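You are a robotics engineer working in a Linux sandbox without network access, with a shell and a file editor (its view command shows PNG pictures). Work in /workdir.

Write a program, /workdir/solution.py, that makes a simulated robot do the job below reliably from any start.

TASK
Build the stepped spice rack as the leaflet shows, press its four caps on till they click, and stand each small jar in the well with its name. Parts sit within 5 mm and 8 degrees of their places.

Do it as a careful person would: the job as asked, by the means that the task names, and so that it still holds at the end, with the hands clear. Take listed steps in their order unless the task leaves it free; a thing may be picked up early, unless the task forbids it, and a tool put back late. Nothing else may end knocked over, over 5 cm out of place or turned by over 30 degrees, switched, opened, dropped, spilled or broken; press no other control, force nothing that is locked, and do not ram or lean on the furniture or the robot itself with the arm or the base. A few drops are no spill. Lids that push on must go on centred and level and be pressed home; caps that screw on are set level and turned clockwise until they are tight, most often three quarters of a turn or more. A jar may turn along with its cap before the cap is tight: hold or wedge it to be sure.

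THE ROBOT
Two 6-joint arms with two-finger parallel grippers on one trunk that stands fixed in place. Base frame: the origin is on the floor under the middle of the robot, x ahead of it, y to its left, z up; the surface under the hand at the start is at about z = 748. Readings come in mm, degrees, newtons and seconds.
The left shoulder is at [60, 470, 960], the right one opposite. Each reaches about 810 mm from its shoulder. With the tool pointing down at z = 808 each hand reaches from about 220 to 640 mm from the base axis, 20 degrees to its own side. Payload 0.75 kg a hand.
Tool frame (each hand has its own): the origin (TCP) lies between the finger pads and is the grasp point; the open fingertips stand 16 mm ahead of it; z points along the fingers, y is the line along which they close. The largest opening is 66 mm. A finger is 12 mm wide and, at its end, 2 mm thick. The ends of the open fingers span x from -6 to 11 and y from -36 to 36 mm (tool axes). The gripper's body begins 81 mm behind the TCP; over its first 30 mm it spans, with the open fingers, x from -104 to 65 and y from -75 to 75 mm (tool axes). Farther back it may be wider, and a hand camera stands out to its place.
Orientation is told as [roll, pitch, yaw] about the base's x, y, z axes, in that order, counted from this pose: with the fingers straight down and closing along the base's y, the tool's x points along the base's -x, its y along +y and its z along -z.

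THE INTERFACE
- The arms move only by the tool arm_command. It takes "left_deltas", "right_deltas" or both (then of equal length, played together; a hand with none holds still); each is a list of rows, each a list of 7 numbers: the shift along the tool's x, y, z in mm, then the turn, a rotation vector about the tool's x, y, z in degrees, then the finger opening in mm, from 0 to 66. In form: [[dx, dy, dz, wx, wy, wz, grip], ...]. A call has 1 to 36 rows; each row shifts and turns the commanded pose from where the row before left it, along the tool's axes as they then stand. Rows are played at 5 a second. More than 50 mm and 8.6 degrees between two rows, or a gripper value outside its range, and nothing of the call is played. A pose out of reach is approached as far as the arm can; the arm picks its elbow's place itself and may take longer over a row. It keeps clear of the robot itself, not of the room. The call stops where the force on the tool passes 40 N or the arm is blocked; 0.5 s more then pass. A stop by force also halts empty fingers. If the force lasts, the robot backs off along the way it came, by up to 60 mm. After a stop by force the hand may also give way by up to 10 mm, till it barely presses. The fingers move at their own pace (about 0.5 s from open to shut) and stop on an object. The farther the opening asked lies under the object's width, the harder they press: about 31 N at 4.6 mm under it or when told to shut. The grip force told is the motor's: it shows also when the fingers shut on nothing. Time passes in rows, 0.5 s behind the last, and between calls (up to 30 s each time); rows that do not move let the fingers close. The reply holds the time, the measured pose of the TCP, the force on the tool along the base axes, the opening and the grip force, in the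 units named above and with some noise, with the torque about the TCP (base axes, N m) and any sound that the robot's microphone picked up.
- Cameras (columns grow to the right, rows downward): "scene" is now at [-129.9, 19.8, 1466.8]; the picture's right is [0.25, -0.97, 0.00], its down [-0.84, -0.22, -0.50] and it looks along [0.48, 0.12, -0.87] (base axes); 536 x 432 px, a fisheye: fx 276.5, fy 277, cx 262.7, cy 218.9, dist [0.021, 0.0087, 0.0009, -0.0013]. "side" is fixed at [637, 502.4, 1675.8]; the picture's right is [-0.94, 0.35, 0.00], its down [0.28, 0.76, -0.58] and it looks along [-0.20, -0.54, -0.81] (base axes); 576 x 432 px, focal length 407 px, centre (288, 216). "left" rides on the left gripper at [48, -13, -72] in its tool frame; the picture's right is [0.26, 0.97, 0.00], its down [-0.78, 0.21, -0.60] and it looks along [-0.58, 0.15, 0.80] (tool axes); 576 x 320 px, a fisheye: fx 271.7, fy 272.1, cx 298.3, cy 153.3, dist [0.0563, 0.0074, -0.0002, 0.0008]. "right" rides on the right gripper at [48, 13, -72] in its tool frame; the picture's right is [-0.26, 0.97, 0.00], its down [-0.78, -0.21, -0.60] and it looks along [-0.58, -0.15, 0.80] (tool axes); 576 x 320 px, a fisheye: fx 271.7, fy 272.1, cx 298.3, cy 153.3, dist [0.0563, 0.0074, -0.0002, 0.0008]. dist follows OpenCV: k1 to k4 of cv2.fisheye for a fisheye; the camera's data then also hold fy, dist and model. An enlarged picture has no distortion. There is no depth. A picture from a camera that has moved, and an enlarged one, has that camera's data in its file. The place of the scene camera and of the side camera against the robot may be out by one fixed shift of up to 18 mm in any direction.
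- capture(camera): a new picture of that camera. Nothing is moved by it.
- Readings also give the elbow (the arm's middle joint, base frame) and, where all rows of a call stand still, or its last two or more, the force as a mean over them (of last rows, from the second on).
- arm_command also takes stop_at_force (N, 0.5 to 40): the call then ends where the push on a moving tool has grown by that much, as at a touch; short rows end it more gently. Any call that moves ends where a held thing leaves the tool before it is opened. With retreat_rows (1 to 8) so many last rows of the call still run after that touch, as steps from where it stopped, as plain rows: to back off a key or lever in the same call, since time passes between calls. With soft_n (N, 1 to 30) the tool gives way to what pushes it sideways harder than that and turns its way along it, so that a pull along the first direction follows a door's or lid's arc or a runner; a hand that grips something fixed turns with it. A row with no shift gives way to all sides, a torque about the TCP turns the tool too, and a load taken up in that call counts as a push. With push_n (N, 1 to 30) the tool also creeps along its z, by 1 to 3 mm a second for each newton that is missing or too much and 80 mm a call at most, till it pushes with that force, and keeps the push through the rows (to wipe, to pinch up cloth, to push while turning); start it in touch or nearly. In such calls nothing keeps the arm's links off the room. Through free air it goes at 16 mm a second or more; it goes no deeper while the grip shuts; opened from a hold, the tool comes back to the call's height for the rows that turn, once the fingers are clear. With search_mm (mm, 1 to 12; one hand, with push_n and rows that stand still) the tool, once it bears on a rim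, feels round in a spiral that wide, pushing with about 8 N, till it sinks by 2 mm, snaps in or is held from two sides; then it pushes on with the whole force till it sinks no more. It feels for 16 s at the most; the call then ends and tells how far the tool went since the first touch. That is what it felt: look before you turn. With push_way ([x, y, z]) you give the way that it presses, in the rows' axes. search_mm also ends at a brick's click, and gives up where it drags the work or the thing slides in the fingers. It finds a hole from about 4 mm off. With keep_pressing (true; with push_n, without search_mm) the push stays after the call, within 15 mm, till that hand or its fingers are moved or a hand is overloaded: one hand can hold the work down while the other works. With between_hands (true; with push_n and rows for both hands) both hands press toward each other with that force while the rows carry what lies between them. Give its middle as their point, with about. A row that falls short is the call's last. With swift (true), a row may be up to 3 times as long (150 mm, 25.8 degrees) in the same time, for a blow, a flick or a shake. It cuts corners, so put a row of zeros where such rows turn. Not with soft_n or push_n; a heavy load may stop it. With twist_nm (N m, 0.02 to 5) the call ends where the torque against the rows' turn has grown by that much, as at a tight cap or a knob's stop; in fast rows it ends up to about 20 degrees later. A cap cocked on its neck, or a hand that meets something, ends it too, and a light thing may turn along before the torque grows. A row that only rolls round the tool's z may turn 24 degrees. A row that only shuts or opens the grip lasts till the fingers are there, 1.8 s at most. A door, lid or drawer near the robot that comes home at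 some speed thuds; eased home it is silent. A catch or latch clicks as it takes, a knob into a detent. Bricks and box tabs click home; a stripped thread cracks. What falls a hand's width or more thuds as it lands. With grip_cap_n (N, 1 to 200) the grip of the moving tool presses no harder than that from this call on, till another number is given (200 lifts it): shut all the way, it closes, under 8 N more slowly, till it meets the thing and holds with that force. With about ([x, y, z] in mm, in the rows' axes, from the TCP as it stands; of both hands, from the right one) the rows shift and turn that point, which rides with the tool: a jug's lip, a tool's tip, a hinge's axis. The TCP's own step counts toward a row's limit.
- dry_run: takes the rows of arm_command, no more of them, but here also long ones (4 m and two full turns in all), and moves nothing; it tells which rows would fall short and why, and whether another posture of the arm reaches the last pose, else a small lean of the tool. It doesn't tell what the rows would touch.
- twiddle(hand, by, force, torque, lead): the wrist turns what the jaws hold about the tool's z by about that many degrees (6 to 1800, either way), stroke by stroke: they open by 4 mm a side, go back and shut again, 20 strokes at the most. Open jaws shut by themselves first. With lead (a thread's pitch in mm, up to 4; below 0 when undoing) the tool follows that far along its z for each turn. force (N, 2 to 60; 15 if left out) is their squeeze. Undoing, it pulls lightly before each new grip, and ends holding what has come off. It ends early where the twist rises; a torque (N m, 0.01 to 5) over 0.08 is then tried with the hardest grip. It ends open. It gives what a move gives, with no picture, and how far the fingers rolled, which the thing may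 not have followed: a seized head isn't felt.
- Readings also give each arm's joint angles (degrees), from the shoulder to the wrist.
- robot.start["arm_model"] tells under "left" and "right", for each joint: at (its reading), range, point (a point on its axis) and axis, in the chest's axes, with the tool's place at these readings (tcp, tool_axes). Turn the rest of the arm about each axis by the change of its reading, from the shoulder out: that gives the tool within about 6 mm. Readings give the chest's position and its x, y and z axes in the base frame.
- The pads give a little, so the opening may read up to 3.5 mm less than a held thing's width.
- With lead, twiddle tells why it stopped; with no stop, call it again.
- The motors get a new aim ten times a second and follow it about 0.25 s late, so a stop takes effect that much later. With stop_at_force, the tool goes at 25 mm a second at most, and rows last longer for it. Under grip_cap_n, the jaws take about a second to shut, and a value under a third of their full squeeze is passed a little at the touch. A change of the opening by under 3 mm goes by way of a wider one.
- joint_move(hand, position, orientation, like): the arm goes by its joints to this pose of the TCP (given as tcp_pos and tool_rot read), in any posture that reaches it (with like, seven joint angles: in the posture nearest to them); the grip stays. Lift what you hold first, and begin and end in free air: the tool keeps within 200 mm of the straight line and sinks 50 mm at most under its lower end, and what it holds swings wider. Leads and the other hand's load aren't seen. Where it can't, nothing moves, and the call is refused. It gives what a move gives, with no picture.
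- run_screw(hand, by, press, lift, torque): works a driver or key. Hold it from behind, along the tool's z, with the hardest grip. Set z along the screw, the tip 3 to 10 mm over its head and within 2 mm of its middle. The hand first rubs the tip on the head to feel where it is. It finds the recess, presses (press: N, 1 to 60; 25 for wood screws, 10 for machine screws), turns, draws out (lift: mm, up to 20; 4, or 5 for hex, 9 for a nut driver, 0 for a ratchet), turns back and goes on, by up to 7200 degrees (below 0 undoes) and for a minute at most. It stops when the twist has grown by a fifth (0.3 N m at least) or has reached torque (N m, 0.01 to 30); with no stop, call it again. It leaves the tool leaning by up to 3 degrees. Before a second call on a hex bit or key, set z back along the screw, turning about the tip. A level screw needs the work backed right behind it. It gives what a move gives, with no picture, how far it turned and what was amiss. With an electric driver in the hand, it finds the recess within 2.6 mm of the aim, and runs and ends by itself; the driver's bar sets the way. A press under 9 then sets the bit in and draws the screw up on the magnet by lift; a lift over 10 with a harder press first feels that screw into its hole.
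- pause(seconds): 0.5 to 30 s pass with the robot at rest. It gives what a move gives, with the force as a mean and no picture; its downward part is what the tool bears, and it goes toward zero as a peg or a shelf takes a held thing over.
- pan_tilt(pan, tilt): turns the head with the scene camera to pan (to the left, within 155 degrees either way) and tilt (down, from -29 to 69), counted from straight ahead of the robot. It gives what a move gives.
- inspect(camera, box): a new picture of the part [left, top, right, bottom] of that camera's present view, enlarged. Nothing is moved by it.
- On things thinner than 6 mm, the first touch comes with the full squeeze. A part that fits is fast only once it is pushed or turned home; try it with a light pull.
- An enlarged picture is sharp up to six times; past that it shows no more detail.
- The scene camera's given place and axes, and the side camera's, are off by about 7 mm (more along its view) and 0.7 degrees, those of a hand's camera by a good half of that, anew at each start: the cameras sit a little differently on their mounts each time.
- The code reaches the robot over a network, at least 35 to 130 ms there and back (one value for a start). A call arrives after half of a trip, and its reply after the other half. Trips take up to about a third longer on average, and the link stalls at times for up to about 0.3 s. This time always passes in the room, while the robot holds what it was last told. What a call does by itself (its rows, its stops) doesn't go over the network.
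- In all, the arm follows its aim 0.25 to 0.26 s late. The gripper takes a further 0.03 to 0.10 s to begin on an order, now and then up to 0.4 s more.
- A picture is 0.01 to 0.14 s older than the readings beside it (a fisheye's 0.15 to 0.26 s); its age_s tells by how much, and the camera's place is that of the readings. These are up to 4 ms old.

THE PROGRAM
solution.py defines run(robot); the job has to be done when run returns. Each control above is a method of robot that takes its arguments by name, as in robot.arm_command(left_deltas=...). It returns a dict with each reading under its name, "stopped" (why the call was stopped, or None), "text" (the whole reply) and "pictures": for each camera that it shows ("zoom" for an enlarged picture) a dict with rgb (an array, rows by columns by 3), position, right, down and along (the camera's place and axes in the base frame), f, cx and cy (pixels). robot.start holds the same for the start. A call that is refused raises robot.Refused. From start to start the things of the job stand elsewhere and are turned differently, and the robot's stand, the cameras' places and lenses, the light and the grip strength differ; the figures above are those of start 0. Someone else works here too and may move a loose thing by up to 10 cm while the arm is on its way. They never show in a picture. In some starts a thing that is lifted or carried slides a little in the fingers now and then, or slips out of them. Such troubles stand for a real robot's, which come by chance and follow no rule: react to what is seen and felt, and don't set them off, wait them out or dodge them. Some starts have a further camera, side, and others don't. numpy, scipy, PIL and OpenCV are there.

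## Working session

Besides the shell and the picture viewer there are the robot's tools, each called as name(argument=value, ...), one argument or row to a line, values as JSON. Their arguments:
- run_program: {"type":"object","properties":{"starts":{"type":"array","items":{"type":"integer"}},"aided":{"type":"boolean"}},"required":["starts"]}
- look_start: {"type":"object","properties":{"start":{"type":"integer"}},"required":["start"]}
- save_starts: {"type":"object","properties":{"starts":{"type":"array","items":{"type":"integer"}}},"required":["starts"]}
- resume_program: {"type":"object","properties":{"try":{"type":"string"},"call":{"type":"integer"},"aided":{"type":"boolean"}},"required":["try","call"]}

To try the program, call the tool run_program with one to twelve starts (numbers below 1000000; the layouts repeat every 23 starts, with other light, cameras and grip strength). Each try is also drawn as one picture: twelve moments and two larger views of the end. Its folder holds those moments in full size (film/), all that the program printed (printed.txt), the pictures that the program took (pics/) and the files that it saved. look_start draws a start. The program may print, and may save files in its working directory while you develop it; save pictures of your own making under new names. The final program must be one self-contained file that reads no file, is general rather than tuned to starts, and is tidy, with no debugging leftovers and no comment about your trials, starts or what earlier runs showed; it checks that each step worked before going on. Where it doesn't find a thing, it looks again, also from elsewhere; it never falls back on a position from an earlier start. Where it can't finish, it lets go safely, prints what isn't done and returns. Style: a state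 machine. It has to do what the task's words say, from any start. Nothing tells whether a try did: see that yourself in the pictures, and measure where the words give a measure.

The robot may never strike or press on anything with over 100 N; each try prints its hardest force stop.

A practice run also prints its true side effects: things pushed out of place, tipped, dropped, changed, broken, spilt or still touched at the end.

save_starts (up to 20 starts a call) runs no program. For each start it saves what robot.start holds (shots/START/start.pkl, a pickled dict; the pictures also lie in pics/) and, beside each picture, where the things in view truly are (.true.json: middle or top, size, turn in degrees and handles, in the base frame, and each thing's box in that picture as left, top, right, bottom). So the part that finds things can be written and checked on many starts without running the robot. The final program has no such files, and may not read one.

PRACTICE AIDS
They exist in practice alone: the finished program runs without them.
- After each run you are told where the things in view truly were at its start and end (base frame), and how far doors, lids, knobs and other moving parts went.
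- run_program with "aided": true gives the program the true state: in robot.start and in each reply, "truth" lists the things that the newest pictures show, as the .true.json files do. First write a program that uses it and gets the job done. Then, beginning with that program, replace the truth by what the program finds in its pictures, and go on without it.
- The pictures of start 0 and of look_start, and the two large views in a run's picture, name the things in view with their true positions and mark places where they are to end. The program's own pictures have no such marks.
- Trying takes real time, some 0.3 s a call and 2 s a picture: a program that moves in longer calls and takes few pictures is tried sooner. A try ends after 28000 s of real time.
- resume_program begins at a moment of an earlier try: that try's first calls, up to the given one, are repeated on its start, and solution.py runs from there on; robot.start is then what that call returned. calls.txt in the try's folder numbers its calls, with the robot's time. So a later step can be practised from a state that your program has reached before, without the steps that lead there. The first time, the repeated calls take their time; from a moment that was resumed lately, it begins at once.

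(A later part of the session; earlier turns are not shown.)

```bash
cd /workdir; cat dev/parts/p40_fitting.py dev/parts/p50_arm.py
```

```text
# ----------------------------------------------------------------------------------------------
# Pictures, and the fitting of known outlines to the edges in them
# ----------------------------------------------------------------------------------------------

class View:
    """One picture with its lens; frame is the camera's pose (x right, y down, z ahead)."""

    def __init__(self, picture, frame=None):
        self.rgb = np.ascontiguousarray(picture["rgb"][:, :, :3])
        self.height, self.width = self.rgb.shape[:2]
        self.focal = np.array([picture["f"], picture.get("fy", picture["f"])], float)
        self.centre = np.array([picture["cx"], picture["cy"]], float)
        self.fisheye = picture["dist"] if picture.get("model") == "fisheye" else None
        if self.fisheye is None:
            self.centre -= 0.5
        axes = np.array([picture["right"], picture["down"], picture["along"]], float).T
        left, _, right = np.linalg.svd(axes)
        self.told = pose(picture["position"], left @ right)
        self.frame = self.told if frame is None else frame
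        self.tone = cv2.GaussianBlur(np.log(self.rgb.astype(np.float32) + 24.0), (0, 0), 0.7)
        self.screens = []

    @property
    def position(self):
        return self.frame[:3, 3]

    def project(self, points):
        local = (np.asarray(points, float) - self.position) @ self.frame[:3, :3]
        if self.fisheye is None:
            flat = local[..., :2] / np.maximum(local[..., 2:], 1e-3)
        else:
            radius = np.maximum(np.linalg.norm(local[..., :2], axis=-1, keepdims=True), 1e-9)
            angle = np.arctan2(radius, local[..., 2:])
            bent = angle * np.polyval([*self.fisheye[::-1], 1.0], angle**2)
            flat = local[..., :2] * bent / radius
        return flat * self.focal + self.centre

    def rays(self, pixels):
        """World directions through pixels of an enlarged picture."""
        flat = (np.asarray(pixels, float) - self.centre) / self.focal
        return unit(np.concatenate([flat, np.ones_like(flat[..., :1])], -1) @ self.frame[:3, :3].T)

    def on_level(self, pixels, z):
        rays = self.rays(pixels)
        return self.position + rays * (z - self.position[2]) / rays[..., 2:]

    def inside(self, pixels, border=3.0):
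        return ((pixels[..., 0] > border) & (pixels[..., 0] < self.width - 1 - border)
                & (pixels[..., 1] > border) & (pixels[..., 1] < self.height - 1 - border))

    def sees(self, points, bodies, margin=-0.25):
        """Which points are in the picture and hidden by no body."""
        seen = self.inside(self.project(points))
        for body, grown in [(b, margin) for b in bodies] + self.screens:
            if seen.any():
                into = inverse(body.frame)
                seen[seen] = ~body.shape.blocks(place(into, self.position),
                                                place(into, points[seen]), grown)
        return seen

    def sample(self, image, pixels):
        grid = np.asarray(pixels, np.float32)
        flat = grid.reshape(-1, grid.shape[-2], 2) if grid.ndim > 2 else grid[None]
        values = cv2.remap(image, flat, None, cv2.INTER_LINEAR, borderMode=cv2.BORDER_REPLICATE)
        return values.reshape(grid.shape[:-1] + image.shape[2:])


def spread(shift=0.0, turn=0.0):
    """Six standard deviations as a matrix that maps unit normal numbers to a twist."""
    return np.diag(np.r_[np.broadcast_to(shift, 3), np.broadcast_to(turn, 3)].astype(float))


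def own_spread(frame, shift=0.0, turn=0.0):
    """As spread, along the frame's own axes."""
    return np.kron(np.eye(2), frame[:3, :3]) @ spread(shift, turn)


class Unknown:
    """One rigid displacement to be found, shared by some bodies or views."""

    def __init__(self, members, scatter, centre=None):
        self.members = members if isinstance(members, list) else [members]
        self.scatter = scatter[:, np.abs(scatter).max(axis=0) > 0.0]
        self.centre = self.members[0].position.copy() if centre is None else np.array(centre)
        self.twist = np.zeros(6)
        self.covariance = self.scatter @ self.scatter.T


class Fit:
    """Moves bodies and cameras until the bodies' outlines lie on edges in the pictures."""

    PITCH = 14.0
    EDGE_CONTRAST = 0.03
    EDGE_NOISE = 0.6

    def __init__(self, views, bodies, unknowns, screens=()):
        self.views, self.bodies, self.unknowns = views, bodies, unknowns
        self.screens = list(bodies) + list(screens)
        self.origin = {m: m.frame for u in unknowns for m in u.members}
        stops = np.cumsum([0] + [u.scatter.shape[1] for u in unknowns])
        self.slots = [slice(a, b) for a, b in zip(stops, stops[1:])]
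        self.state = np.zeros(stops[-1])
        self.covariance = np.eye(stops[-1])
        self.owner, self.matched = np.zeros(0, int), np.zeros(0, bool)
        self.random = np.random.default_rng(0)

    def apply(self, state):
        self.state = state
        for member, frame in self.origin.items():
            member.frame = frame
        for unknown, slot in zip(self.unknowns, self.slots):
            unknown.twist = unknown.scatter @ state[slot]
            for member in unknown.members:
                member.frame = nudged(member.frame, unknown.twist, unknown.centre)

    def probes(self, view):
        """Visible outline pieces: pixel, half length, normal, slope by state, and body."""
        points, halves, owner = [], [], []
        for index, body in enumerate(self.bodies):
            eye = place(inverse(body.frame), view.position)
            local, half = body.shape.outline(eye, view.focal[0], self.PITCH)
            points.append(place(body.frame, local))
            halves.append(half @ body.frame[:3, :3].T)
            owner.append(np.full(len(local), index))
        points, halves, owner = np.vstack(points), np.vstack(halves), np.concatenate(owner)
        keep = view.inside(view.project(points))
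        points, halves, owner = points[keep], halves[keep], owner[keep]
        ends = np.vstack([points - halves, points + halves])
        keep = view.sees(ends, self.screens).reshape(2, -1).all(axis=0)
        points, halves, owner = points[keep], halves[keep], owner[keep]
        pixels = view.project(points)
        along = view.project(points + halves) - pixels
        normal = unit(along[:, ::-1] * (1.0, -1.0))
        gain = np.stack([((view.project(points + step) - pixels) * normal).sum(axis=1) * 100.0
                         for step in np.eye(3) * 0.01], axis=1)
        slope = np.zeros((len(points), len(self.state)))
        for unknown, slot in zip(self.unknowns, self.slots):
            share = np.array([b in unknown.members for b in self.bodies], float)[owner]
            share -= view in unknown.members
            lever = np.radians(np.cross(points - unknown.centre - unknown.twist[:3], gain))
            slope[:, slot] = share[:, None] * (np.c_[gain, lever] @ unknown.scatter)
        keep = np.linalg.norm(along, axis=1) > 0.7
        return pixels[keep], along[keep], normal[keep], slope[keep], owner[keep]

    def measure(self, reach=None):
        """Edge strength across every visible piece of outline, up to reach pixels away."""
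        found = [(view, *self.probes(view)) for view in self.views]
        slope = np.vstack([f[4] for f in found])
        self.owner = np.concatenate([f[5] for f in found])
        self.matched = np.zeros(len(slope), bool)
        if len(slope) < 6:
            return None, None
        if reach is None:
            reach = int(np.clip(2.8 * np.percentile(np.linalg.norm(slope, axis=1), 85), 6, 110))
        across = np.arange(-reach - 1.0, reach + 2.0)[None, None, :, None]
        lengthwise = np.linspace(-1.0, 1.0, 7)[None, :, None, None]
        strengths = []
        for view, pixels, along, normal, _, _ in found:
            if len(pixels):
                grid = (pixels[:, None, None] + lengthwise * along[:, None, None]
                        + across * normal[:, None, None])
                profile = view.sample(view.tone, grid).mean(axis=1)
                step = np.sqrt((((profile[:, 2:] - profile[:, :-2]) / 2) ** 2).mean(axis=2))
                strengths.append(step * view.inside(grid[:, 3, 1:-1], 1.0))
        return slope, np.vstack(strengths)

    def peaks(self, strength):
        """Merit of each local maximum of edge strength (else zero) and its exact offset."""
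        before, here, after = strength[:, :-2], strength[:, 1:-1], strength[:, 2:]
        sharp = here - 0.7 * cv2.blur(strength, (9, 1))[:, 1:-1]
        merit = np.where((here >= before) & (here > after) & (sharp > 0.002),
                         sharp / (np.abs(sharp) + self.EDGE_CONTRAST / 3), 0.0)
        shift = 0.5 * (before - after) / np.minimum(before - 2 * here + after, -1e-9)
        middle = (merit.shape[1] - 1) // 2
        return merit, np.arange(-middle, middle + 1) + np.clip(shift, -0.5, 0.5)

    def search(self, starts):
        """Wide search: many trial displacements, each drawn onto ever nearer edges."""
        slope, strength = self.measure()
        if slope is None:
            return
        merit, offset = self.peaks(strength)
        rows, middle = np.arange(len(slope)), (merit.shape[1] - 1) // 2
        gap = np.arange(-middle, middle + 1)[:, None] - np.arange(-middle, middle + 1)
        trials = np.vstack([np.zeros((1, len(self.state))),
                            self.random.normal(0.0, 1.1, (starts, len(self.state))) - self.state])
        first = min(max(middle / 6.0, 1.5), 9.0)
        for width, survivors in zip(np.geomspace(first, 1.0, 5), (120, 60, 30, 12, 1)):
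            bell = np.exp(-0.5 * (gap / width) ** 2)
            mass = merit**2 @ bell
            pull = (merit**2 * offset) @ bell / np.maximum(mass, 1e-9)
            value = mass / (0.35 + mass)
            for refine in range(4):
                moved = trials @ slope.T
                at = np.clip(np.rint(moved).astype(int) + middle, 0, 2 * middle)
                weight = value[rows, at] * (np.abs(moved) <= middle)
                score = weight.sum(axis=1) - 0.5 * ((trials + self.state) ** 2).sum(axis=1)
                keep = np.argsort(-score)[:survivors if refine == 3 else 200]
                trials, moved, at, weight = trials[keep], moved[keep], at[keep], weight[keep]
                if refine < 3:
                    weight = weight / width**2
                    normal = np.einsum("tp,pi,pj->tij", weight, slope, slope, optimize=True)
                    push = (weight * (pull[rows, at] - moved)) @ slope - trials - self.state
                    normal += np.eye(len(self.state))
                    trials = trials + 1.5 * np.linalg.solve(normal, push[..., None])[..., 0]
        self.apply(self.state + trials[0])

    def polish(self, widths):
        """Weighted least squares on the nearest edges."""
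        slope, strength = self.measure(6)
        if slope is None:
            return
        merit, offset = self.peaks(strength)
        rows, change = np.arange(len(slope)), np.zeros(len(self.state))
        for width in widths:
            miss = offset - (slope @ change)[:, None]
            worth = merit * np.exp(-0.5 * (miss / width) ** 2)
            best = worth.argmax(axis=1)
            miss, weight = miss[rows, best], worth[rows, best] / self.EDGE_NOISE**2
            normal = (slope.T * weight) @ slope + np.eye(len(change))
            change += np.linalg.solve(normal, slope.T @ (weight * miss) - self.state - change)
        self.matched = (np.abs(miss) < 1.2) & (merit[rows, best] > 0.3)
        self.slope, self.covariance = slope, np.linalg.inv(normal)
        self.apply(self.state + change)

    def run(self, starts=1500):
        if starts:
            self.search(starts)
        self.polish((2.5, 2.0, 1.5, 1.2))
        self.polish((1.2, 1.0, 0.9))
        for unknown, slot in zip(self.unknowns, self.slots):
            unknown.covariance = unknown.scatter @ self.covariance[slot, slot] @ unknown.scatter.T
        return self

    def undo(self):
        self.apply(np.zeros(len(self.state)))

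    def support(self, body=None):
        """The share of the visible outline that lies on edges, and how many pieces do."""
        chosen = self.matched if body is None else self.matched[
            self.owner == self.bodies.index(body)]
        return (float(chosen.mean()) if len(chosen) else 0.0), int(chosen.sum())

    def weakest(self, unknown):
        """The support among those pieces that tell most about the least supported displacement."""
        if not self.matched.any():
            return 0.0
        slope = self.slope[:, self.slots[self.unknowns.index(unknown)]]
        told, borne = slope.T @ slope, slope[self.matched].T @ slope[self.matched]
        prior = np.eye(len(told))
        return float(np.linalg.eigvals(np.linalg.solve(told + prior, borne + prior)).real.min())

    def bears_out(self, unknown):
        share, count = self.support(unknown.members[0])
        return share > 0.5 and count >= 6 and self.weakest(unknown) > 0.2

    def evidence(self):
        """Ranks rival fits of the same pictures."""
        return self.matched.sum() - 0.5 * len(self.matched) - 0.2 * self.state @ self.state


# ----------------------------------------------------------------------------------------------
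# Arms: calibration against what the hand camera sees, and moves that allow for sag and friction
# ----------------------------------------------------------------------------------------------

class Bumped(Exception):
    """A move was stopped before its end."""


class Calibration:
    """Maps an arm's joint readings to where its tool and its camera truly are."""

    JOINTS, BASE, SAG, MOUNT = slice(0, 6), slice(6, 12), slice(12, 18), slice(18, 24)
    PRIOR = np.array([1.2, 2.0, 2.0, 2.5, 2.5, 2.5, 10.0, 10.0, 4.0, 0.3, 0.3, 0.5,
                      1e-3, 0.06, 0.1, 0.6, 0.6, 1e-3, 3.5, 3.5, 3.5, 0.45, 0.45, 0.45])
    NOISE = np.diag(np.array([0.45, 0.45, 0.45, 0.12, 0.12, 0.12]) ** 2)

    def __init__(self, linkage, mount):
        self.linkage, self.mount = linkage, mount
        self.values = np.zeros(len(self.PRIOR))
        self.covariance = np.diag(self.PRIOR**2)
        self.sightings = []
        self.local = np.zeros(6)

    def offsets(self, q):
        return self.values[self.JOINTS] + self.values[self.SAG] * self.linkage.weight(q)

    def modelled(self, q):
        return nudged(self.linkage.forward(q + self.offsets(q)), self.values[self.BASE],
                      self.linkage.shoulder)

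    def tool(self, q):
        return nudged(self.modelled(q), self.local)

    def camera(self, tool):
        return tool @ nudged(self.mount, self.values[self.MOUNT])

    def rough_joints(self, tools):
        """Joint angles for many poses at once, without the small terms."""
        base = nudged(np.eye(4), self.values[self.BASE], self.linkage.shoulder)
        return self.linkage.solve(inverse(base) @ tools) - self.values[self.JOINTS]

    def joints(self, tool):
        """The readings at which the tool is at this pose; NaN if it is out of reach."""
        q = self.rough_joints(nudged(tool, -self.local))
        return q - self.values[self.SAG] * self.linkage.weight(q)

    def slope(self, q):
        """The camera's modelled pose, and its twist for a unit of each value."""
        tool = self.modelled(q)
        camera = self.camera(tool)
        joints = self.linkage.jacobian(q + self.offsets(q), camera[:3, 3])
        base = np.eye(6)
        base[:3, 3:] = np.radians(np.cross(np.eye(3), camera[:3, 3] - self.linkage.shoulder)).T
        return camera, np.hstack([joints, base, joints * self.linkage.weight(q),
                                  np.kron(np.eye(2), tool[:3, :3])])

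    def doubt(self, q):
        """Covariance of the camera's pose at these readings."""
        slope = self.slope(q)[1]
        return slope @ self.covariance @ slope.T + 2.0 * self.NOISE

    def learn(self, q, camera, information):
        """Adds a measured camera pose and fits all values anew."""
        weight = np.linalg.inv(np.linalg.inv(information + 1e-6 * np.eye(6)) + self.NOISE)
        self.sightings.append((q, camera, weight))
        del self.sightings[12:-24]
        for _ in range(2):
            normal, push = np.diag(self.PRIOR**-2), -self.values / self.PRIOR**2
            for readings, seen, weight in self.sightings:
                expected, slope = self.slope(readings)
                miss = twist_between(expected, seen)
                if len(self.sightings) > 4:
                    weight = weight / math.sqrt(1.0 + miss @ weight @ miss / 20.0)
                normal += slope.T @ weight @ slope
                push += slope.T @ weight @ miss
            self.covariance = np.linalg.inv(normal)
            self.values = self.values + self.covariance @ push
        tool = camera @ inverse(self.camera(np.eye(4)))
        self.local = twist_between(self.modelled(q), tool)


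class Arm:
    """One arm with its gripper. Poses are true ones, in the frame of the head camera's survey."""

    GIVE = np.array([0.14, 0.14, 0.13, 0.55, 0.45, 0.55])
    FRICTION = np.array([0.17, 0.10, 0.37, 0.15, 0.15, 0.15])
    LOADED_FRICTION = np.array([0.0, 0.09, 0.0, 0.0, 0.0, 0.0])
    ROWS_PER_CALL = 36

    def __init__(self, robot, hand):
        self.robot, self.hand = robot, hand
        self.side = 1.0 if hand == "left" else -1.0
        shoulder = np.add(robot.start["arm_model"][hand]["point"][1], robot.start["chest position"])
        self.linkage = Linkage(shoulder, hand == "left")
        self.read(robot.start)
        self.aim = self.reading
        self.opening = FULL_OPENING
        self.held, self.grasp = None, None
        told = View(robot.start["pictures"][hand]).told
        self.calibration = Calibration(self.linkage, inverse(self.reading) @ told)
        self.parking = self.linkage.solve(pose((150.0, 720.0 * self.side, 1100.0),
                                               tool_axes(60.0 * self.side)))

    def read(self, reply):
        turn = Rotation.from_euler("xyz", reply[self.hand + "_tool_rot"], degrees=True)
        self.reading = pose(reply[self.hand + "_tcp_pos"], turn.as_matrix() @ FINGERS_DOWN)
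        self.q = self.linkage.solve(self.reading)
        self.width = reply[self.hand + "_width"]
        self.force = np.array(reply[self.hand + "_wrist_force"])
        self.reply = reply

    @property
    def tool(self):
        return self.calibration.tool(self.q)

    @property
    def load(self):
        """The pose of the held part."""
        return self.tool @ inverse(self.grasp)

    def screens(self):
        """The arm as bodies that hide things from other cameras, each with a margin."""
        points = self.linkage.chain(self.q)[1]
        found = [(Body(gripper_shape(self.width, HAND_BOXES), self.tool), 3.0)]
        for start, end in zip(points[1:3], points[2:4]):
            axes = Rotation.align_vectors(end - start, UP)[0].as_matrix()
            link = Shape().drum(0, 0, LINK_RADIUS, -40.0, length(end - start) + 40.0)
            found.append((Body(link, pose(start, axes)), 10.0))
        return found

    def yielding(self, q, force, point=None):
        """How far the joints give way to a force on the tool."""
        return self.GIVE * np.degrees(force @ self.linkage.jacobian(q, point)[:3]) / 1000.0

    def lead(self, q, way):
        """How far the command must run ahead of joints that move this way."""
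        weight = self.linkage.weight(q)
        friction = self.FRICTION + self.LOADED_FRICTION * np.abs(weight)
        lead = np.sign(way) * friction - self.GIVE * weight
        if self.held:
            middle = place(self.linkage.forward(q) @ inverse(self.grasp), self.held.shape.middle)
            lead += self.yielding(q, WEIGHTS[self.held.kind] * UP, middle)
        return lead

    def swing(self, q):
        """A move by the joints through free air; unlike rows, it leaves no drift in the command."""
        aim = self.linkage.forward(q + self.lead(q, q - self.q))
        angles = Rotation.from_matrix(aim[:3, :3] @ FINGERS_DOWN).as_euler("xyz", degrees=True)
        try:
            self.read(self.robot.joint_move(hand=self.hand, position=aim[:3, 3].tolist(),
                                            orientation=angles.tolist(),
                                            like=np.insert(q, 2, 0.0).tolist()))
        except self.robot.Refused as e:
            log("   REFUSED", e)
            return self.travel([q])
        self.aim = self.reading if self.reply["stopped"] else aim
        if self.reply["stopped"]:
            raise Bumped(self.reply["stopped"])

    def play(self, aims, **options):
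        """Sends commanded poses as rows, split where a step is too long."""
        rows = []
        for aim in aims:
            twist = twist_between(self.aim, aim)
            count = math.ceil(max(length(twist[:3]) / 49.0, length(twist[3:]) / 8.4, 1e-6))
            for stop in [nudged(self.aim, twist * k / count) for k in range(1, count)] + [aim]:
                step = inverse(self.aim) @ stop
                rows.append([*step[:3, 3].tolist(), *rotation_vector(step[:3, :3]).tolist(),
                             float(self.opening)])
                self.aim = stop
        for first in range(0, len(rows), self.ROWS_PER_CALL):
            deltas = {self.hand + "_deltas": rows[first:first + self.ROWS_PER_CALL]}
            self.read(self.robot.arm_command(**deltas, **options))
            if self.reply["stopped"]:
                self.aim = self.reading
                raise Bumped(self.reply["stopped"])

    def follow(self, path, push=(0.0, 0.0, 0.0), **options):
        """Moves through joint readings, a row each, with a push (N, world axes) at the tool."""
        if not np.isfinite(path).all():
            raise Bumped("out of reach")
        q, lead, aims = self.q, self.linkage.solve(self.aim) - self.q, []
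        friction = lead - self.lead(q, np.zeros(6))
        for target, force in zip(path, np.broadcast_to(push, (len(path), 3))):
            way = target - q
            lead = self.lead(target, np.zeros(6))
            most = self.lead(target, np.ones(6)) - lead
            friction = np.clip(friction + 2.0 * most * way / 0.16, -most, most)
            aims.append(self.linkage.forward(target + lead + friction
                                             + self.yielding(target, force)))
            q = target
        self.play(aims, **options)

    def travel(self, stations):
        """Rows along straight lines in joint space, easing in and out."""
        fine = np.vstack([np.linspace(a, b, 40) for a, b in zip([self.q, *stations], stations)])
        tools = np.array([self.linkage.forward(q) for q in fine])
        steps = np.abs(np.diff(tools, axis=0))
        effort = np.maximum(np.linalg.norm(steps[:, :3, 3], axis=1) / 42.0,
                            np.linalg.norm(steps[:, :3, :3], axis=(1, 2)) / 0.18)
        effort = np.r_[0.0, np.cumsum(effort + 1e-9)]
        rows = math.ceil(effort[-1]) + 2
        pace = np.minimum(np.minimum(np.arange(rows), np.arange(rows)[::-1]) + 1.0, 3.0)
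        marks = effort[-1] * np.cumsum(pace) / pace.sum()
        self.follow(np.array([np.interp(marks, effort, joint) for joint in fine.T]).T)

    def lifted(self, q, rise):
        """The posture with the tool this much higher, drawn in where the reach would not do."""
        tool = self.linkage.forward(q)
        wrist = place(tool, -WRIST_TO_TCP * UP) - self.linkage.shoulder
        reach = max(length(wrist), 592.0)
        excess = length(wrist[:2]) - math.sqrt(max(reach**2 - (wrist[2] + rise) ** 2, 0.0))
        return self.linkage.solve(shifted(tool, rise * UP - max(excess, 0.0) * unit(wrist * (1, 1, 0))))

    def go(self, tool):
        """A short move through free air."""
        q = self.calibration.joints(tool)
        if not np.isfinite(q).all():
            raise Bumped("out of reach")
        self.swing(q)

    def slide(self, tools, push=(0.0, 0.0, 0.0)):
        """A move in touch with things, a row for each tool pose."""
        self.follow(np.array([self.calibration.joints(tool) for tool in tools]), push)

    def grip(self, opening, **options):
        self.opening = opening
        self.play([self.aim], **options)
```

```bash
cd /workdir; cat dev/parts/p55_plan.py dev/parts/p57_finder.py
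```

```text
# ----------------------------------------------------------------------------------------------
# Searching pictures for a shape that may be anywhere
# ----------------------------------------------------------------------------------------------

class Plan:
    """The edges in pictures taken from one place, redrawn as a map at the board's level."""

    STEP, TURNS, CELL = 1.5, 8, 60
    HIDDEN = 0.3

    def __init__(self, views, low, high):
        self.views, self.eye, self.low = views, views[0].position, np.array(low, float)
        xs, ys = (np.arange(a, b, self.STEP) for a, b in zip(low, high))
        grid = np.stack(np.broadcast_arrays(xs[:, None], ys, BOARD_TOP), axis=-1)
        slopes, best = np.zeros((2, len(xs), len(ys), 3), np.float32), np.full(grid.shape[:2], 3.0)
        for view in views:
            pixels = view.project(grid)
            inset = np.minimum(pixels, (view.width - 1, view.height - 1) - pixels).min(axis=2)
            tone, better = view.sample(view.tone, pixels), inset > best
            for axis in (0, 1):
                slopes[axis][better] = cv2.Scharr(tone, -1, axis, 1 - axis, scale=1 / 32)[better]
            best = np.maximum(best, inset)
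        power = [((slopes[0] * math.cos(a) + slopes[1] * math.sin(a)) ** 2).mean(axis=2)
                 for a in np.arange(self.TURNS) * math.pi / self.TURNS]
        self.edges = np.zeros((self.TURNS, len(xs), len(ys)), np.float32)
        for turn, edges in enumerate(self.edges):
            clear = np.sqrt(np.maximum(power[turn] - power[turn - self.TURNS // 2], 0.0))
            clear = np.maximum(clear - 0.7 * cv2.blur(clear, (9, 9)), 0.0)
            edges[:] = cv2.dilate(clear / (clear + 0.015), np.ones((3, 3)))
        self.veil = np.where(best > 3.0, -np.inf, np.inf).astype(np.float32)
        for body, margin in views[0].screens:
            self.cover(body, margin)

    def spots(self, points):
        """Map cells on which the points fall, and by how much their height magnifies them."""
        scale = (self.eye[2] - BOARD_TOP) / np.maximum(self.eye[2] - points[:, 2:], 5.0)
        return (self.eye[:2] + (points[:, :2] - self.eye[:2]) * scale - self.low) / self.STEP, scale

    def cover(self, body, margin=1.5, wholly=False):
        """Notes below which height a known body hides things, or blanks its place out wholly."""
        for corners in body.shape.corners():
            points = place(body.frame, corners)
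            hull = ConvexHull(points).equations
            (top, left), (bottom, right) = (np.clip(end(self.spots(points)[0], axis=0) + pad, 0,
                                                    self.veil.shape).astype(int)
                                            for end, pad in ((np.min, -3), (np.max, 4)))
            cells = np.mgrid[top:bottom, left:right].transpose(1, 2, 0) * self.STEP + self.low
            rays = np.concatenate([cells, np.full_like(cells[..., :1], BOARD_TOP)], -1) - self.eye
            rate = rays @ hull[:, :3].T + 1e-9
            share = (margin - hull[:, :3] @ self.eye - hull[:, 3]) / rate
            enter = np.where(rate < 0.0, share, -np.inf).max(axis=2)
            hit = enter < np.where(rate > 0.0, share, np.inf).min(axis=2)
            veil = self.veil[top:bottom, left:right]
            veil[hit] = np.inf if wholly else np.maximum(veil, self.eye[2] + enter * rays[..., 2])[hit]

    def open_share(self, body):
        """How much of a body's outline is neither hidden nor blanked out."""
        points = self.outline(body.shape, body.frame, 60)[0]
        cells = np.clip(np.rint(self.spots(points)[0]), 0, np.array(self.veil.shape) - 1).astype(int)
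        return float((self.veil[cells[:, 0], cells[:, 1]] < points[:, 2] - 4.0).mean())

    def outline(self, shape, frame, pieces):
        """Middles and ends of the pieces of outline that face the camera."""
        eye = place(inverse(frame), self.eye)
        extent = length(np.subtract(*shape.bounds()))
        points, halves = shape.outline(eye, length(eye), 3.0 * extent / pieces)
        seen = ~shape.blocks(eye, points, -0.25)
        return place(frame, points[seen]), place(frame, (points + halves)[seen])

    def scores(self, shape, frame, offsets, pieces):
        """The mean edge strength under the outline, with the frame moved by each pair of offsets."""
        points, ends = self.outline(shape, frame, pieces)
        spots, scale = self.spots(points)
        along = self.spots(ends)[0] - spots
        turn = np.rint(np.arctan2(along[:, 0], -along[:, 1]) * self.TURNS / math.pi).astype(int)
        rows, columns = (np.clip(np.rint(spots[:, [axis]] + scale * offsets[axis] / self.STEP), 0,
                                 self.veil.shape[axis] - 1).astype(int) for axis in (0, 1))
        cells = rows[:, :, None] * self.veil.shape[1] + columns[:, None, :]
        found = self.edges.take(cells + (turn % self.TURNS * self.veil.size)[:, None, None])
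        found[self.veil.take(cells) > np.float32(points[:, 2, None, None] - 4.0)] = self.HIDDEN
        return found.mean(axis=0)

    def search(self, shape, rests, low, high, count, pitch=3.0, pieces=40):
        """The likeliest poses between low and high, of those that rests give at x = y = 0."""
        ticks = [np.arange(a, b, pitch) for a, b in zip(low, high)]
        found = []
        for xs, ys in itertools.product(*(np.array_split(t, math.ceil(len(t) / self.CELL))
                                          for t in ticks)):
            middle = np.array([xs.mean(), ys.mean(), 0.0])
            offsets = xs - middle[0], ys - middle[1]
            scores = np.array([self.scores(shape, shifted(rest, middle), offsets, pieces)
                               for rest in rests])
            top = scores.max(axis=0)
            for i, j in zip(*np.nonzero(top >= cv2.dilate(top, np.ones((5, 5))))):
                found.append((top[i, j], rests[scores[:, i, j].argmax()], (xs[i], ys[j], 0.0)))
        found.sort(key=lambda entry: -entry[0])
        return [shifted(rest, offset) for _, rest, offset in found[:count]]
# ----------------------------------------------------------------------------------------------
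# Finding and naming the parts
# ----------------------------------------------------------------------------------------------

BENCH_LOW, BENCH_HIGH = np.array([200.0, -680.0]), np.array([850.0, 680.0])
TABLE_LOW, TABLE_HIGH = np.array([-200.0, -610.0]), np.array([380.0, 610.0])
PALETTE = {"salt": (203, 199, 209), "paprika": (134, 37, 31), "dill": (80, 113, 53),
           "turmeric": (196, 160, 31), "pepper": (39, 36, 36), "cinnamon": (91, 54, 35),
           "poppy": (65, 91, 129), "curry": (183, 100, 29), "sumac": (85, 42, 75),
           "rose": (205, 133, 152)}
WELLS = {"light shelf": ("salt", "paprika", "dill", "turmeric", "pepper"),
         "dark shelf": ("cinnamon", "poppy", "curry", "sumac", "rose")}
STOCK = {"plinth": ["plinth"], "leaflet": ["leaflet"], "shelf": list(WELLS), "rail": ["rail"],
         "side": ["side"] * 2, "jar": list(PALETTE), "cap": ["cap"] * 4}


def disc(radius, count=40):
    """Points spread evenly over a disc in the x-y plane."""
    number = np.arange(count) + 0.5
    return radius * np.sqrt(number / count)[:, None] * np.c_[np.cos(2.4 * number),
                                                             np.sin(2.4 * number), 0.0 * number]


def colour_at(views, points, bodies):
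    """The median colour of the points in the view that sees most of them, or None."""
    seen, view = max(((v.sees(points, bodies, -1.0), v) for v in views), key=lambda s: s[0].sum())
    if seen.sum() < 4:
        return None
    return np.median(view.sample(view.rgb, view.project(points[seen])), axis=0)


def colour_gap(colour, expected):
    """Squared difference of hue and, more leniently, of brightness; about 1 for a fair match."""
    gap = np.log((np.asarray(colour) + 12.0) / (np.asarray(expected) + 12.0))
    return ((gap - gap.mean()) ** 2).sum() / 0.15**2 + gap.mean() ** 2 / 0.45**2


def resting_poses(kind):
    """The ways in which a part may rest at x = y = 0 on the board."""
    def turned(rest, first, last, step):
        return [flat_pose(0, 0, BOARD_TOP, yaw) @ rest for yaw in np.arange(first, last, step)]

    def on_side(radius, height):
        return pose((-height / 2, 0, radius), rotation((0, 90, 0)))

    upright = np.eye(4)
    if kind == "shelf":
        return [rest for roll in (-9, 0, 9)
                for rest in turned(pose((0, 0, -abs(roll) / 3), rotation((0, roll, 0))), 0, 180, 3)]
    if kind == "rail":
        return turned(upright, 0, 180, 2)
    if kind == "jar":
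        return turned(upright, 0, 1, 1) + turned(on_side(JAR_RADIUS, JAR_HEIGHT), 0, 360, 7.5)
    if kind == "cap":
        return turned(upright, 0, 1, 1) + turned(on_side(CAP_RADIUS, CAP_HEIGHT), 0, 360, 30)
    if kind == "side":
        return turned(upright, 0, 360, 4)
    return turned(upright, -30, 30, 1.5)


def level_under(board, point):
    """Height of the board or the table at a point."""
    inside = (np.abs(place(inverse(board.frame), point)[..., :2]) < BOARD_HALF).all(axis=-1)
    return np.where(inside, BOARD_TOP, TABLE_TOP)


def find_board(views):
    """Finds the board and the plinth, and sets the views' camera right by their known sizes."""
    plan, found = Plan(views, BENCH_LOW, BENCH_HIGH), []
    for kind, yaws in (("plinth", np.arange(-15, 16, 1.5)), ("board", np.arange(-8, 8.1, 0.5))):
        rises = [found[0].position[2]] if found else BOARD_TOP + np.arange(-18.0, 31.0, 6.0)
        rests = [flat_pose(0, 0, z, yaw) for z in rises for yaw in yaws]
        found.append(Part(kind, plan.search(SHAPES[kind], rests, (330, -220), (720, 220), 1,
                                            pieces=80)[0]))
    for thing in found + views:
        thing.frame = shifted(thing.frame, (0, 0, BOARD_TOP - rises[0]))
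    unknowns = [Unknown(views, spread(6.0, 0.6))]
    unknowns += [Unknown(part, spread((5, 5, 0), (0, 0, 0.7))) for part in found]
    fit = Fit(views, found, unknowns).run(4000)
    return found[1] if min(fit.support(part)[0] for part in found) > 0.4 else None


class Finder:
    """Looks for parts that are not yet known, in pictures taken from one place."""

    ENOUGH = {"plinth": 0.65, "leaflet": 0.45, "side": 0.62, "shelf": 0.7, "rail": 0.65,
              "jar": 0.55, "cap": 0.5}

    def __init__(self, views, known, witnesses=(), low=BENCH_LOW, high=BENCH_HIGH):
        self.views = list(views) + [view for view in witnesses if view not in views]
        self.known = list(known)
        self.board = next(part for part in known if part.kind == "board")
        self.low = np.maximum(low, self.board.position[:2] + TABLE_LOW)
        self.high = np.minimum(high, self.board.position[:2] + TABLE_HIGH)
        self.plan = Plan(views, self.low - 160.0, self.high + 160.0)
        for part in known:
            if part is not self.board:
                self.cover(part)

    def cover(self, part):
        """Parts with print on them are blanked out, as print has edges of all shapes."""
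        self.plan.cover(part, wholly=part.kind in ("leaflet", "shelf", "jar"))

    def seeing(self, part):
        corners = place(part.frame, np.vstack(part.shape.corners()))
        return [view for view in self.views if view.inside(view.project(corners), -20.0).any()
                and length(part.middle - view.position) < 2.0 * view.focal[0]]

    def settle(self, part):
        """Fits a part's pose to the pictures; tells how well its outline is borne out."""
        views = self.seeing(part)
        if not views:
            return 0.0
        if part.kind == "shelf":
            along_ray = np.r_[10.0 * unit(part.middle - self.plan.eye), 0.0, 0.0, 0.0]
            scatter = np.c_[own_spread(part.frame, 3.0, (1.5, 5.0, 1.0)), along_ray]
        elif part.kind == "rail":
            scatter = own_spread(part.frame, (2.5, 10.0, 0.5), (0.0, 0.0, 1.2))
        else:
            scatter = part.scatter((2.5, 2.5, 0.5), (0.0, 0.0, 6.0 if part.round else 1.2))
        fit = Fit(views, [part], [Unknown(part, scatter, part.middle)], self.known)
        share, count = fit.run(0 if part.round else 300).support()
        if part.kind == "shelf" and share > 0.5:
            self.bring_to_rest(part)
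            fit = Fit(views, [part], [Unknown(part, scatter[:, :6] / 2, part.middle)], self.known)
            share, count = fit.run(0).support()
        return share * count / (count + 3.0)

    def bring_to_rest(self, part):
        """Slides a part along the line of sight until it touches the board or the table."""
        ray = (part.middle - self.plan.eye) / (self.plan.eye[2] - part.middle[2])
        for _ in range(3):
            points = place(part.frame, box_points(*part.shape.bounds(), 7.0))
            gap = np.percentile(points[:, 2] - level_under(self.board, points), 1.0)
            part.frame = shifted(part.frame, 0.8 * gap * ray)

    def colour(self, part, points, hidden_by_itself=True):
        bodies = self.known + [part] * hidden_by_itself
        return colour_at(self.views, place(part.frame, points), bodies)

    def facing(self, part, radius, heights):
        """Points on the wall of a round part that face the camera."""
        eye = place(inverse(part.frame), self.plan.eye)
        angles = math.atan2(eye[1], eye[0]) + np.linspace(-0.6, 0.6, 5)
        return np.array([(radius * math.cos(a), radius * math.sin(a), z)
                         for a in angles for z in heights])

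    def misfits(self, part):
        """For each name that the part might have, how badly its colours fit; 1 is fair."""
        if part.kind == "cap":
            colour = self.colour(part, self.facing(part, CAP_RADIUS, (4, 7, 10, 13)))
            return {} if colour is None else {"cap": colour_gap(np.maximum(colour, 28), (28,) * 3)}
        if part.kind == "jar":
            gain, glare = (0.36, 6.0) if part.upright else (0.45, 20.0)
            seen = [(self.colour(part, self.facing(part, 19.0, range(8, 45, 8))), gain, glare)]
            if part.upright:
                seen.append((self.colour(part, disc(15.0) + (0, 0, JAR_HEIGHT)), 1.0, 0.0))
            seen = [entry for entry in seen if entry[0] is not None]
            return {name: np.mean([colour_gap(colour, gain * np.array(tint) + glare)
                                   for colour, gain, glare in seen])
                    for name, tint in PALETTE.items() if seen}
        if part.kind == "shelf":
            return self.read_wells(part)
        return {part.kind: 0.0}

    def read_wells(self, shelf):
        """Tells the shelves apart by their labels, and turns the first name to the left."""
        colours = [self.colour(shelf, disc(12.0) + (0, well * WELL_PITCH, SHELF_THICKNESS))
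                   for well in range(2, -3, -1)]
        seen = [well for well, colour in enumerate(colours) if colour is not None]
        if len(seen) < 3:
            return {}
        found = np.array([colours[well] for well in seen])
        found = (found - found.mean(axis=1, keepdims=True) * 0.6)
        options = []
        for (name, wells), way in itertools.product(WELLS.items(), (1, -1)):
            printed = np.array([PALETTE[spice] for spice in wells[::way]], float)[seen]
            printed = (printed - printed.mean(axis=1, keepdims=True) * 0.6)
            likeness = unit((found - found.mean(axis=0)).ravel()) @ unit(
                (printed - printed.mean(axis=0)).ravel())
            options.append((likeness, name, way))
        likeness, name, way = max(options)
        shelf.note = np.round(sorted(o[0] for o in options)[2:], 2)
        if way < 0:
            shelf.frame = shelf.frame @ flat_pose(0, 0, 0, 180)
        return {name: (1.0 - likeness) / 0.15}

    def candidates(self, kind, count):
        """Parts of a kind wherever the edges suggest one, on the board or on the table."""
        low = self.low + (kind == "leaflet") * np.array([2 * BOARD_HALF[0], 0.0])
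        pitch, pieces = (3.0, 24) if kind in ("jar", "cap") else (4.0, 50)
        frames = self.plan.search(SHAPES[kind], resting_poses(kind), low, self.high, count, pitch,
                                  pieces)
        return [part for frame in frames for part in self.levels(kind, frame)]

    def levels(self, kind, frame):
        """The parts, on the board or on the table, that look like one at this pose."""
        lowest = place(frame, np.vstack(SHAPES[kind].corners()))[:, 2].min()
        ray = (frame[:3, 3] - self.plan.eye) / (self.plan.eye[2] - frame[2, 3])
        for level in (BOARD_TOP, TABLE_TOP):
            rise = level - (lowest if kind != "shelf" else frame[2, 3])
            part = Part(kind, shifted(frame, -rise * ray))
            if level in level_under(self.board, part.middle + disc(8.0, 8)):
                yield part

    def merit(self, part, names):
        share = self.settle(part) - 0.6 * max(0.7 - self.plan.open_share(part), 0.0)
        if share < 0.35 or any(part.overlaps(other) for other in self.known):
            return 0.0
        part.misfits = self.misfits(part)
        misfit = min([value for name, value in part.misfits.items() if name in names], default=50)
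        part.why = share, misfit
        return share - 0.05 * max(misfit - 1.5, 0.0)

    def choose(self, candidates, names):
        """Takes the best candidates that agree with each other, up to one for each name."""
        found, rated = [], [(self.merit(part, names), part) for part in candidates]
        while rated and len(found) < len(names):
            merit, part = max(rated, key=lambda entry: entry[0])
            part.merit = merit  # DEV
            if merit < self.ENOUGH[part.kind]:
                break
            found.append(part)
            self.known.append(part)
            self.cover(part)
            rated = [(self.merit(other, names) if length(other.middle - part.middle) < 130.0
                      else merit, other) for merit, other in rated
                     if merit > 0.0 and other is not part]
        self.rest = sorted(rated, key=lambda e: -e[0])[:2]  # DEV
        if found:
            costs = [[part.misfits.get(name, 50.0) for name in names] for part in found]
            for row, column in zip(*linear_sum_assignment(np.sqrt(costs))):
                found[row].name = names[column]
        return found

    def find(self, kind, names):
        return self.choose(self.candidates(kind, 12 + 5 * len(names)), names)
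```

```bash
cd /workdir; cat dev/parts/p70_planning.py
```

```text
# ----------------------------------------------------------------------------------------------
# Planning: where there is room, how a part can be held, and by which transfers it gets home
# ----------------------------------------------------------------------------------------------

JOINT_LOW = np.array([-120.0, -70.0, 15.0, -160.0, 8.0, -168.0])
JOINT_HIGH = np.array([150.0, 67.0, 160.0, 160.0, 120.0, 168.0])
HOVER = {"side": 35.0, "shelf": 35.0, "rail": 35.0, "jar": 35.0, "cap": 30.0}
HAND_POINTS = np.vstack([box_points(low, high, 22.0) for low, high in HAND_BOXES])


def strain(q):
    """How awkward a posture is: 0 is easy, 3 is barely usable, infinite is out of reach."""
    spare = np.minimum(q - JOINT_LOW, JOINT_HIGH - q)
    cost = (np.maximum(1.0 - spare / (25.0, 20.0, 30.0, 30.0, 22.0, 20.0), 0.0) ** 2).sum(axis=-1)
    return np.where((spare > 0.0).all(axis=-1), 6.0 * cost, np.inf)


def body_points(shape, pitch=8.0):
    """Points on the solids of a shape."""
    points = [box_points(low, high, pitch) for low, high in shape.boxes]
    return np.vstack(points + shape.corners())


class Terrain:
    """The height of whatever stands on the bench, for keeping the hand clear of it."""

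    STEP, LOW, HIGH = 2.0, np.array([60.0, -800.0]), np.array([1100.0, 800.0])

    def __init__(self, parts):
        self.height = np.full(self.cells(self.HIGH), TABLE_TOP, np.float32)
        solids = [place(part.frame, corners) for part in parts for corners in part.shape.corners()]
        for corners in sorted(solids, key=lambda points: points[:, 2].max()):
            outline = cv2.convexHull(self.cells(corners)[:, ::-1].astype(np.int32))
            cv2.fillConvexPoly(self.height, outline, float(corners[:, 2].max()))
        self.widened = {}

    def cells(self, points):
        return np.rint((points[..., :2] - self.LOW) / self.STEP).astype(int)

    def level(self, points, margin):
        """The greatest height within a margin around each point."""
        if margin not in self.widened:
            size = 2 * round(margin / self.STEP) + 1
            brush = cv2.getStructuringElement(cv2.MORPH_ELLIPSE, (size, size))
            self.widened[margin] = cv2.dilate(self.height, brush)
        cells = np.clip(self.cells(points), 0, np.array(self.height.shape) - 1)
        return self.widened[margin][cells[..., 0], cells[..., 1]]

    def gap(self, frames, points, margin):
        """For each frame, the least height of its points over the things within a margin."""
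        world = points @ frames[:, :3, :3].transpose(0, 2, 1) + frames[:, None, :3, 3]
        return (world[..., 2] - self.level(world, margin)).min(axis=1)

    def finger_gap(self, tools, opening, margin):
        depths = (0, 5, 10, 16, 23, 31, 40, 50, 62, 76, 92)
        return self.gap(tools, finger_points(opening, depths, 4).reshape(-1, 3), margin)

    def arm_gap(self, arm, q, tools, margin):
        """As gap, for the gripper's body and the forearm."""
        wrists = tools[:, :3, 3] - WRIST_TO_TCP * tools[:, :3, 2]
        forearm = np.linspace(wrists, arm.linkage.elbow(q), 7)
        below = forearm[..., 2] - LINK_RADIUS - self.level(forearm, LINK_RADIUS)
        return np.minimum(self.gap(tools, HAND_POINTS, margin), below.min(axis=0))


class Grasp:
    """The tool's pose in a part's frame, the width between the fingers, and how poor a hold it is."""

    def __init__(self, point, axes, depth, width, cost):
        self.tool = pose(point, axes) @ pose(depth * UP - FINGERTIP)
        self.width, self.cost = width, cost


def grasps_for(kind):
    """All ways to hold a part; the fingers always close across its own vertical."""
    found = []
    for tilt in range(-30, 61, 10):
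        lean, dip = (tilt / 45.0) ** 2 + (tilt < 0) * 0.8, 5.7 * abs(math.sin(math.radians(tilt)))
        if kind == "side":
            found += [Grasp((x, 0, z), tool_axes(heading, tilt), 0.0, 10.0, lean + cost)
                      for heading in (0, 180)
                      for x, z, cost in ((15, 42, 0.0), (38, 50, 0.6), (-2, 56, 0.6), (63, 70, 2.0))]
        elif kind in ("shelf", "rail"):
            width, z = (56.0, 2.5) if kind == "shelf" else (10.0, 4.0)
            found += [Grasp((0, y, z + dip), tool_axes(heading, tilt), 0.0, width,
                            lean + (y / 75.0) ** 2)
                      for heading in (-90, 90) for y in range(-120, 121, 20)]
        elif kind == "jar":
            found.append(Grasp((0, 0, 62), tool_axes(0, tilt), 6.0, 2 * JAR_RADIUS, lean))
        else:
            found.append(Grasp((0, 0, 11), tool_axes(0, tilt), 5.0, 2 * CAP_RADIUS, lean))
    for tilt in (*range(-150, -29, 15), *range(30, 151, 15)):
        if kind == "jar":
            found.append(Grasp((0, 0, 42), tool_axes(0, tilt), 8.0, 2 * JAR_RADIUS, 1.5))
        elif kind == "cap":
            found.append(Grasp((0, 0, 9), tool_axes(0, tilt), 3.0, 2 * CAP_RADIUS, 2.0))
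    return [grasp for grasp in found
            if SHAPES[kind].distance(place(grasp.tool, HAND_POINTS)).min() > 9.0]


GRASPS = {kind: grasps_for(kind) for kind in HOVER}
SYMMETRIES = {kind: np.array([flat_pose(0, 0, 0, turn) for turn in range(0, 360, step)])
              for kind, step in (("side", 360), ("shelf", 360), ("rail", 180), ("jar", 10),
                                 ("cap", 15))}


class Transfer:
    """One arm takes a part at one pose and puts it down at another."""

    def __init__(self, arm, grasp, start, end, final, cost):
        self.arm, self.grasp, self.start, self.end = arm, grasp, start, end
        self.final, self.cost = final, cost


class Planner:
    """Finds the cheapest chain of transfers for one part, by way of free places on the bench."""

    TRANSFER, HOPE, LONGEST = 5.0, 0.6, 4

    def __init__(self, arms, part, others):
        self.arms, self.part, self.others = arms, part, others
        self.board = next(other for other in others if other.kind == "board")
        self.terrain = Terrain(others)
        self.grasps = GRASPS[part.kind]

    def rate(self, arm, frame):
        """The cost of holding the part at this pose: a row for each symmetry, a column a grasp."""
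        kind = self.part.kind
        tools = (frame @ SYMMETRIES[kind])[:, None] @ np.array([g.tool for g in self.grasps])
        cost = np.full(tools.shape[:2], np.inf)
        usable = (tools[..., 2, 2] < -0.42) & (np.abs(tools[..., 2, 1]) < 0.3)
        tools = tools[usable]
        q = arm.calibration.rough_joints(tools)
        raised = arm.calibration.rough_joints(pose(HOVER[kind] * UP) @ tools)
        costs = strain(q) + 0.25 * strain(raised) + 4.0 * tools[:, 2, 1] ** 2
        usable[usable] = reached = np.isfinite(costs)
        tools, q, costs = tools[reached], q[reached], costs[reached]
        if len(tools):
            opening, terrain = self.grasps[0].width + 4.0, self.terrain
            costs[terrain.finger_gap(tools, opening, 0.0) < -0.5] = np.inf
            costs[terrain.arm_gap(arm, q, tools, 8.0) < 4.0] = np.inf
            for margin in (2.0, 4.0, 8.0):
                costs += 3.0 / margin * (terrain.finger_gap(tools, opening, margin) < -0.5)
            cost[usable] = costs + 1.0 * (terrain.arm_gap(arm, q, tools, 18.0) < 10.0)
        return cost

    def free_places(self, avoid=None):
        """Poses in which the part would rest on the board or the table with room around it."""
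        kind = self.part.kind
        rests = [flat_pose(0, 0, 0, yaw) for yaw in ([0] if self.part.round else range(0, 360, 30))]
        pitch = 25.0 if self.part.round else 40.0
        if self.part.round and not self.part.upright:
            low, high = self.part.shape.bounds()
            lying = pose((-high[2] / 2, 0, high[0]), rotation((0, 90, 0)))
            rests += [flat_pose(0, 0, 0, yaw) @ lying for yaw in range(0, 360, 45)]
            pitch = 55.0
        ticks = [np.arange(low + 25.0, high - 25.0, pitch) for low, high in zip(TABLE_LOW, TABLE_HIGH)]
        spots = place(self.board.frame, [(x, y, 0.0) for x, y in itertools.product(*ticks)])
        spots[:, 2] = level_under(self.board, spots)
        frames = np.array([shifted(rest, spot) for spot in spots for rest in rests])
        frames = np.concatenate([frames, [self.part.frame @ flat_pose(0, 0, 0, 180)]])
        points = body_points(self.part.shape, 12.0)
        world = points @ frames[:, :3, :3].transpose(0, 2, 1) + frames[:, None, :3, 3]
        floor = world[..., 2].min(axis=1, keepdims=True)
        local = place(inverse(self.board.frame), world)[..., :2]
        free = ((local > TABLE_LOW + 10.0) & (local < TABLE_HIGH - 10.0)).all(axis=(1, 2))
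        free &= (self.terrain.level(world, 8.0) < floor + 2.5).all(axis=1)
        borne = level_under(self.board, world) > floor - 2.5
        free &= borne.mean(axis=1) > (0.99 if kind != "shelf" else 0.8)
        if avoid is not None:
            free &= avoid(world)
        return list(frames[free])

    def route(self, goal=None, avoid=None):
        """Transfers to the goal, or without one to any free place; None if there are none."""
        places = [self.part.frame] + ([goal] if goal is not None else [])
        rated = {}
        if goal is not None:
            direct = self.cheapest(places, rated, [1])
            if direct and direct[0].cost < 2 * self.TRANSFER + 3.0:
                return direct
        places += self.free_places(avoid)
        return self.cheapest(places, rated, [1] if goal is not None else range(1, len(places)))

    def cheapest(self, places, rated, ends):
        """Shortest paths over hoped-for costs, which are worked out as paths come to use them."""
        own = np.array([grasp.cost for grasp in self.grasps])
        spots = np.array([place(frame, self.part.shape.middle) for frame in places])
        costs = np.empty((len(self.arms), len(places), len(own)))
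        for hand, arm in enumerate(self.arms):
            away = np.linalg.norm(spots - arm.linkage.shoulder, axis=1)
            hope = self.HOPE + np.maximum(away - 560.0, 0.0) / 60.0 + np.where(away > 900, np.inf, 0)
            costs[hand] = hope[:, None]
        detour = np.linalg.norm(spots[:, None] - spots[:2], axis=2).sum(axis=1) / 400.0
        detour[:2] = 0.0
        wanted = [(hand, spot) for hand in range(len(self.arms)) for spot in (0, ends[0])]
        while True:
            for hand, spot in wanted:
                if (hand, spot) not in rated:
                    rated[hand, spot] = self.rate(self.arms[hand], places[spot])
                costs[hand, spot] = rated[hand, spot].min(axis=0)
            best = np.r_[0.0, np.full(len(places) - 1, np.inf)]
            legs, finishes = [], []
            for _ in range(self.LONGEST):
                taken = best[:, None] + costs
                holding = taken.min(axis=1) + own + self.TRANSFER
                put = (holding[:, None] + costs).transpose(1, 0, 2).reshape(len(places), -1)
                legs.append((taken.argmin(axis=1), put.argmin(axis=1)))
                best = put.min(axis=1) + detour
                finishes.append(best[ends])
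            count, end = np.unravel_index(np.argmin(finishes), np.shape(finishes))
            total, spot, steps = finishes[count][end], ends[end], []
            if not np.isfinite(total):
                return None
            for sources, choices in legs[count::-1]:
                hand, grasp = divmod(choices[spot], len(own))
                steps.insert(0, (hand, grasp, sources[hand, grasp], spot))
                spot = sources[hand, grasp]
            wanted = [(hand, spot) for hand, _, *spots in steps for spot in spots
                      if (hand, spot) not in rated or costs[hand, spot, 0] != rated[hand, spot][:, 0].min()]
            if not wanted:
                break
        symmetries = SYMMETRIES[self.part.kind]
        return [Transfer(self.arms[hand], self.grasps[grasp],
                         *(places[spot] @ symmetries[rated[hand, spot][:, grasp].argmin()]
                           for spot in (start, end)), end == 1 and len(ends) == 1, total)
                for hand, grasp, start, end in steps]
```

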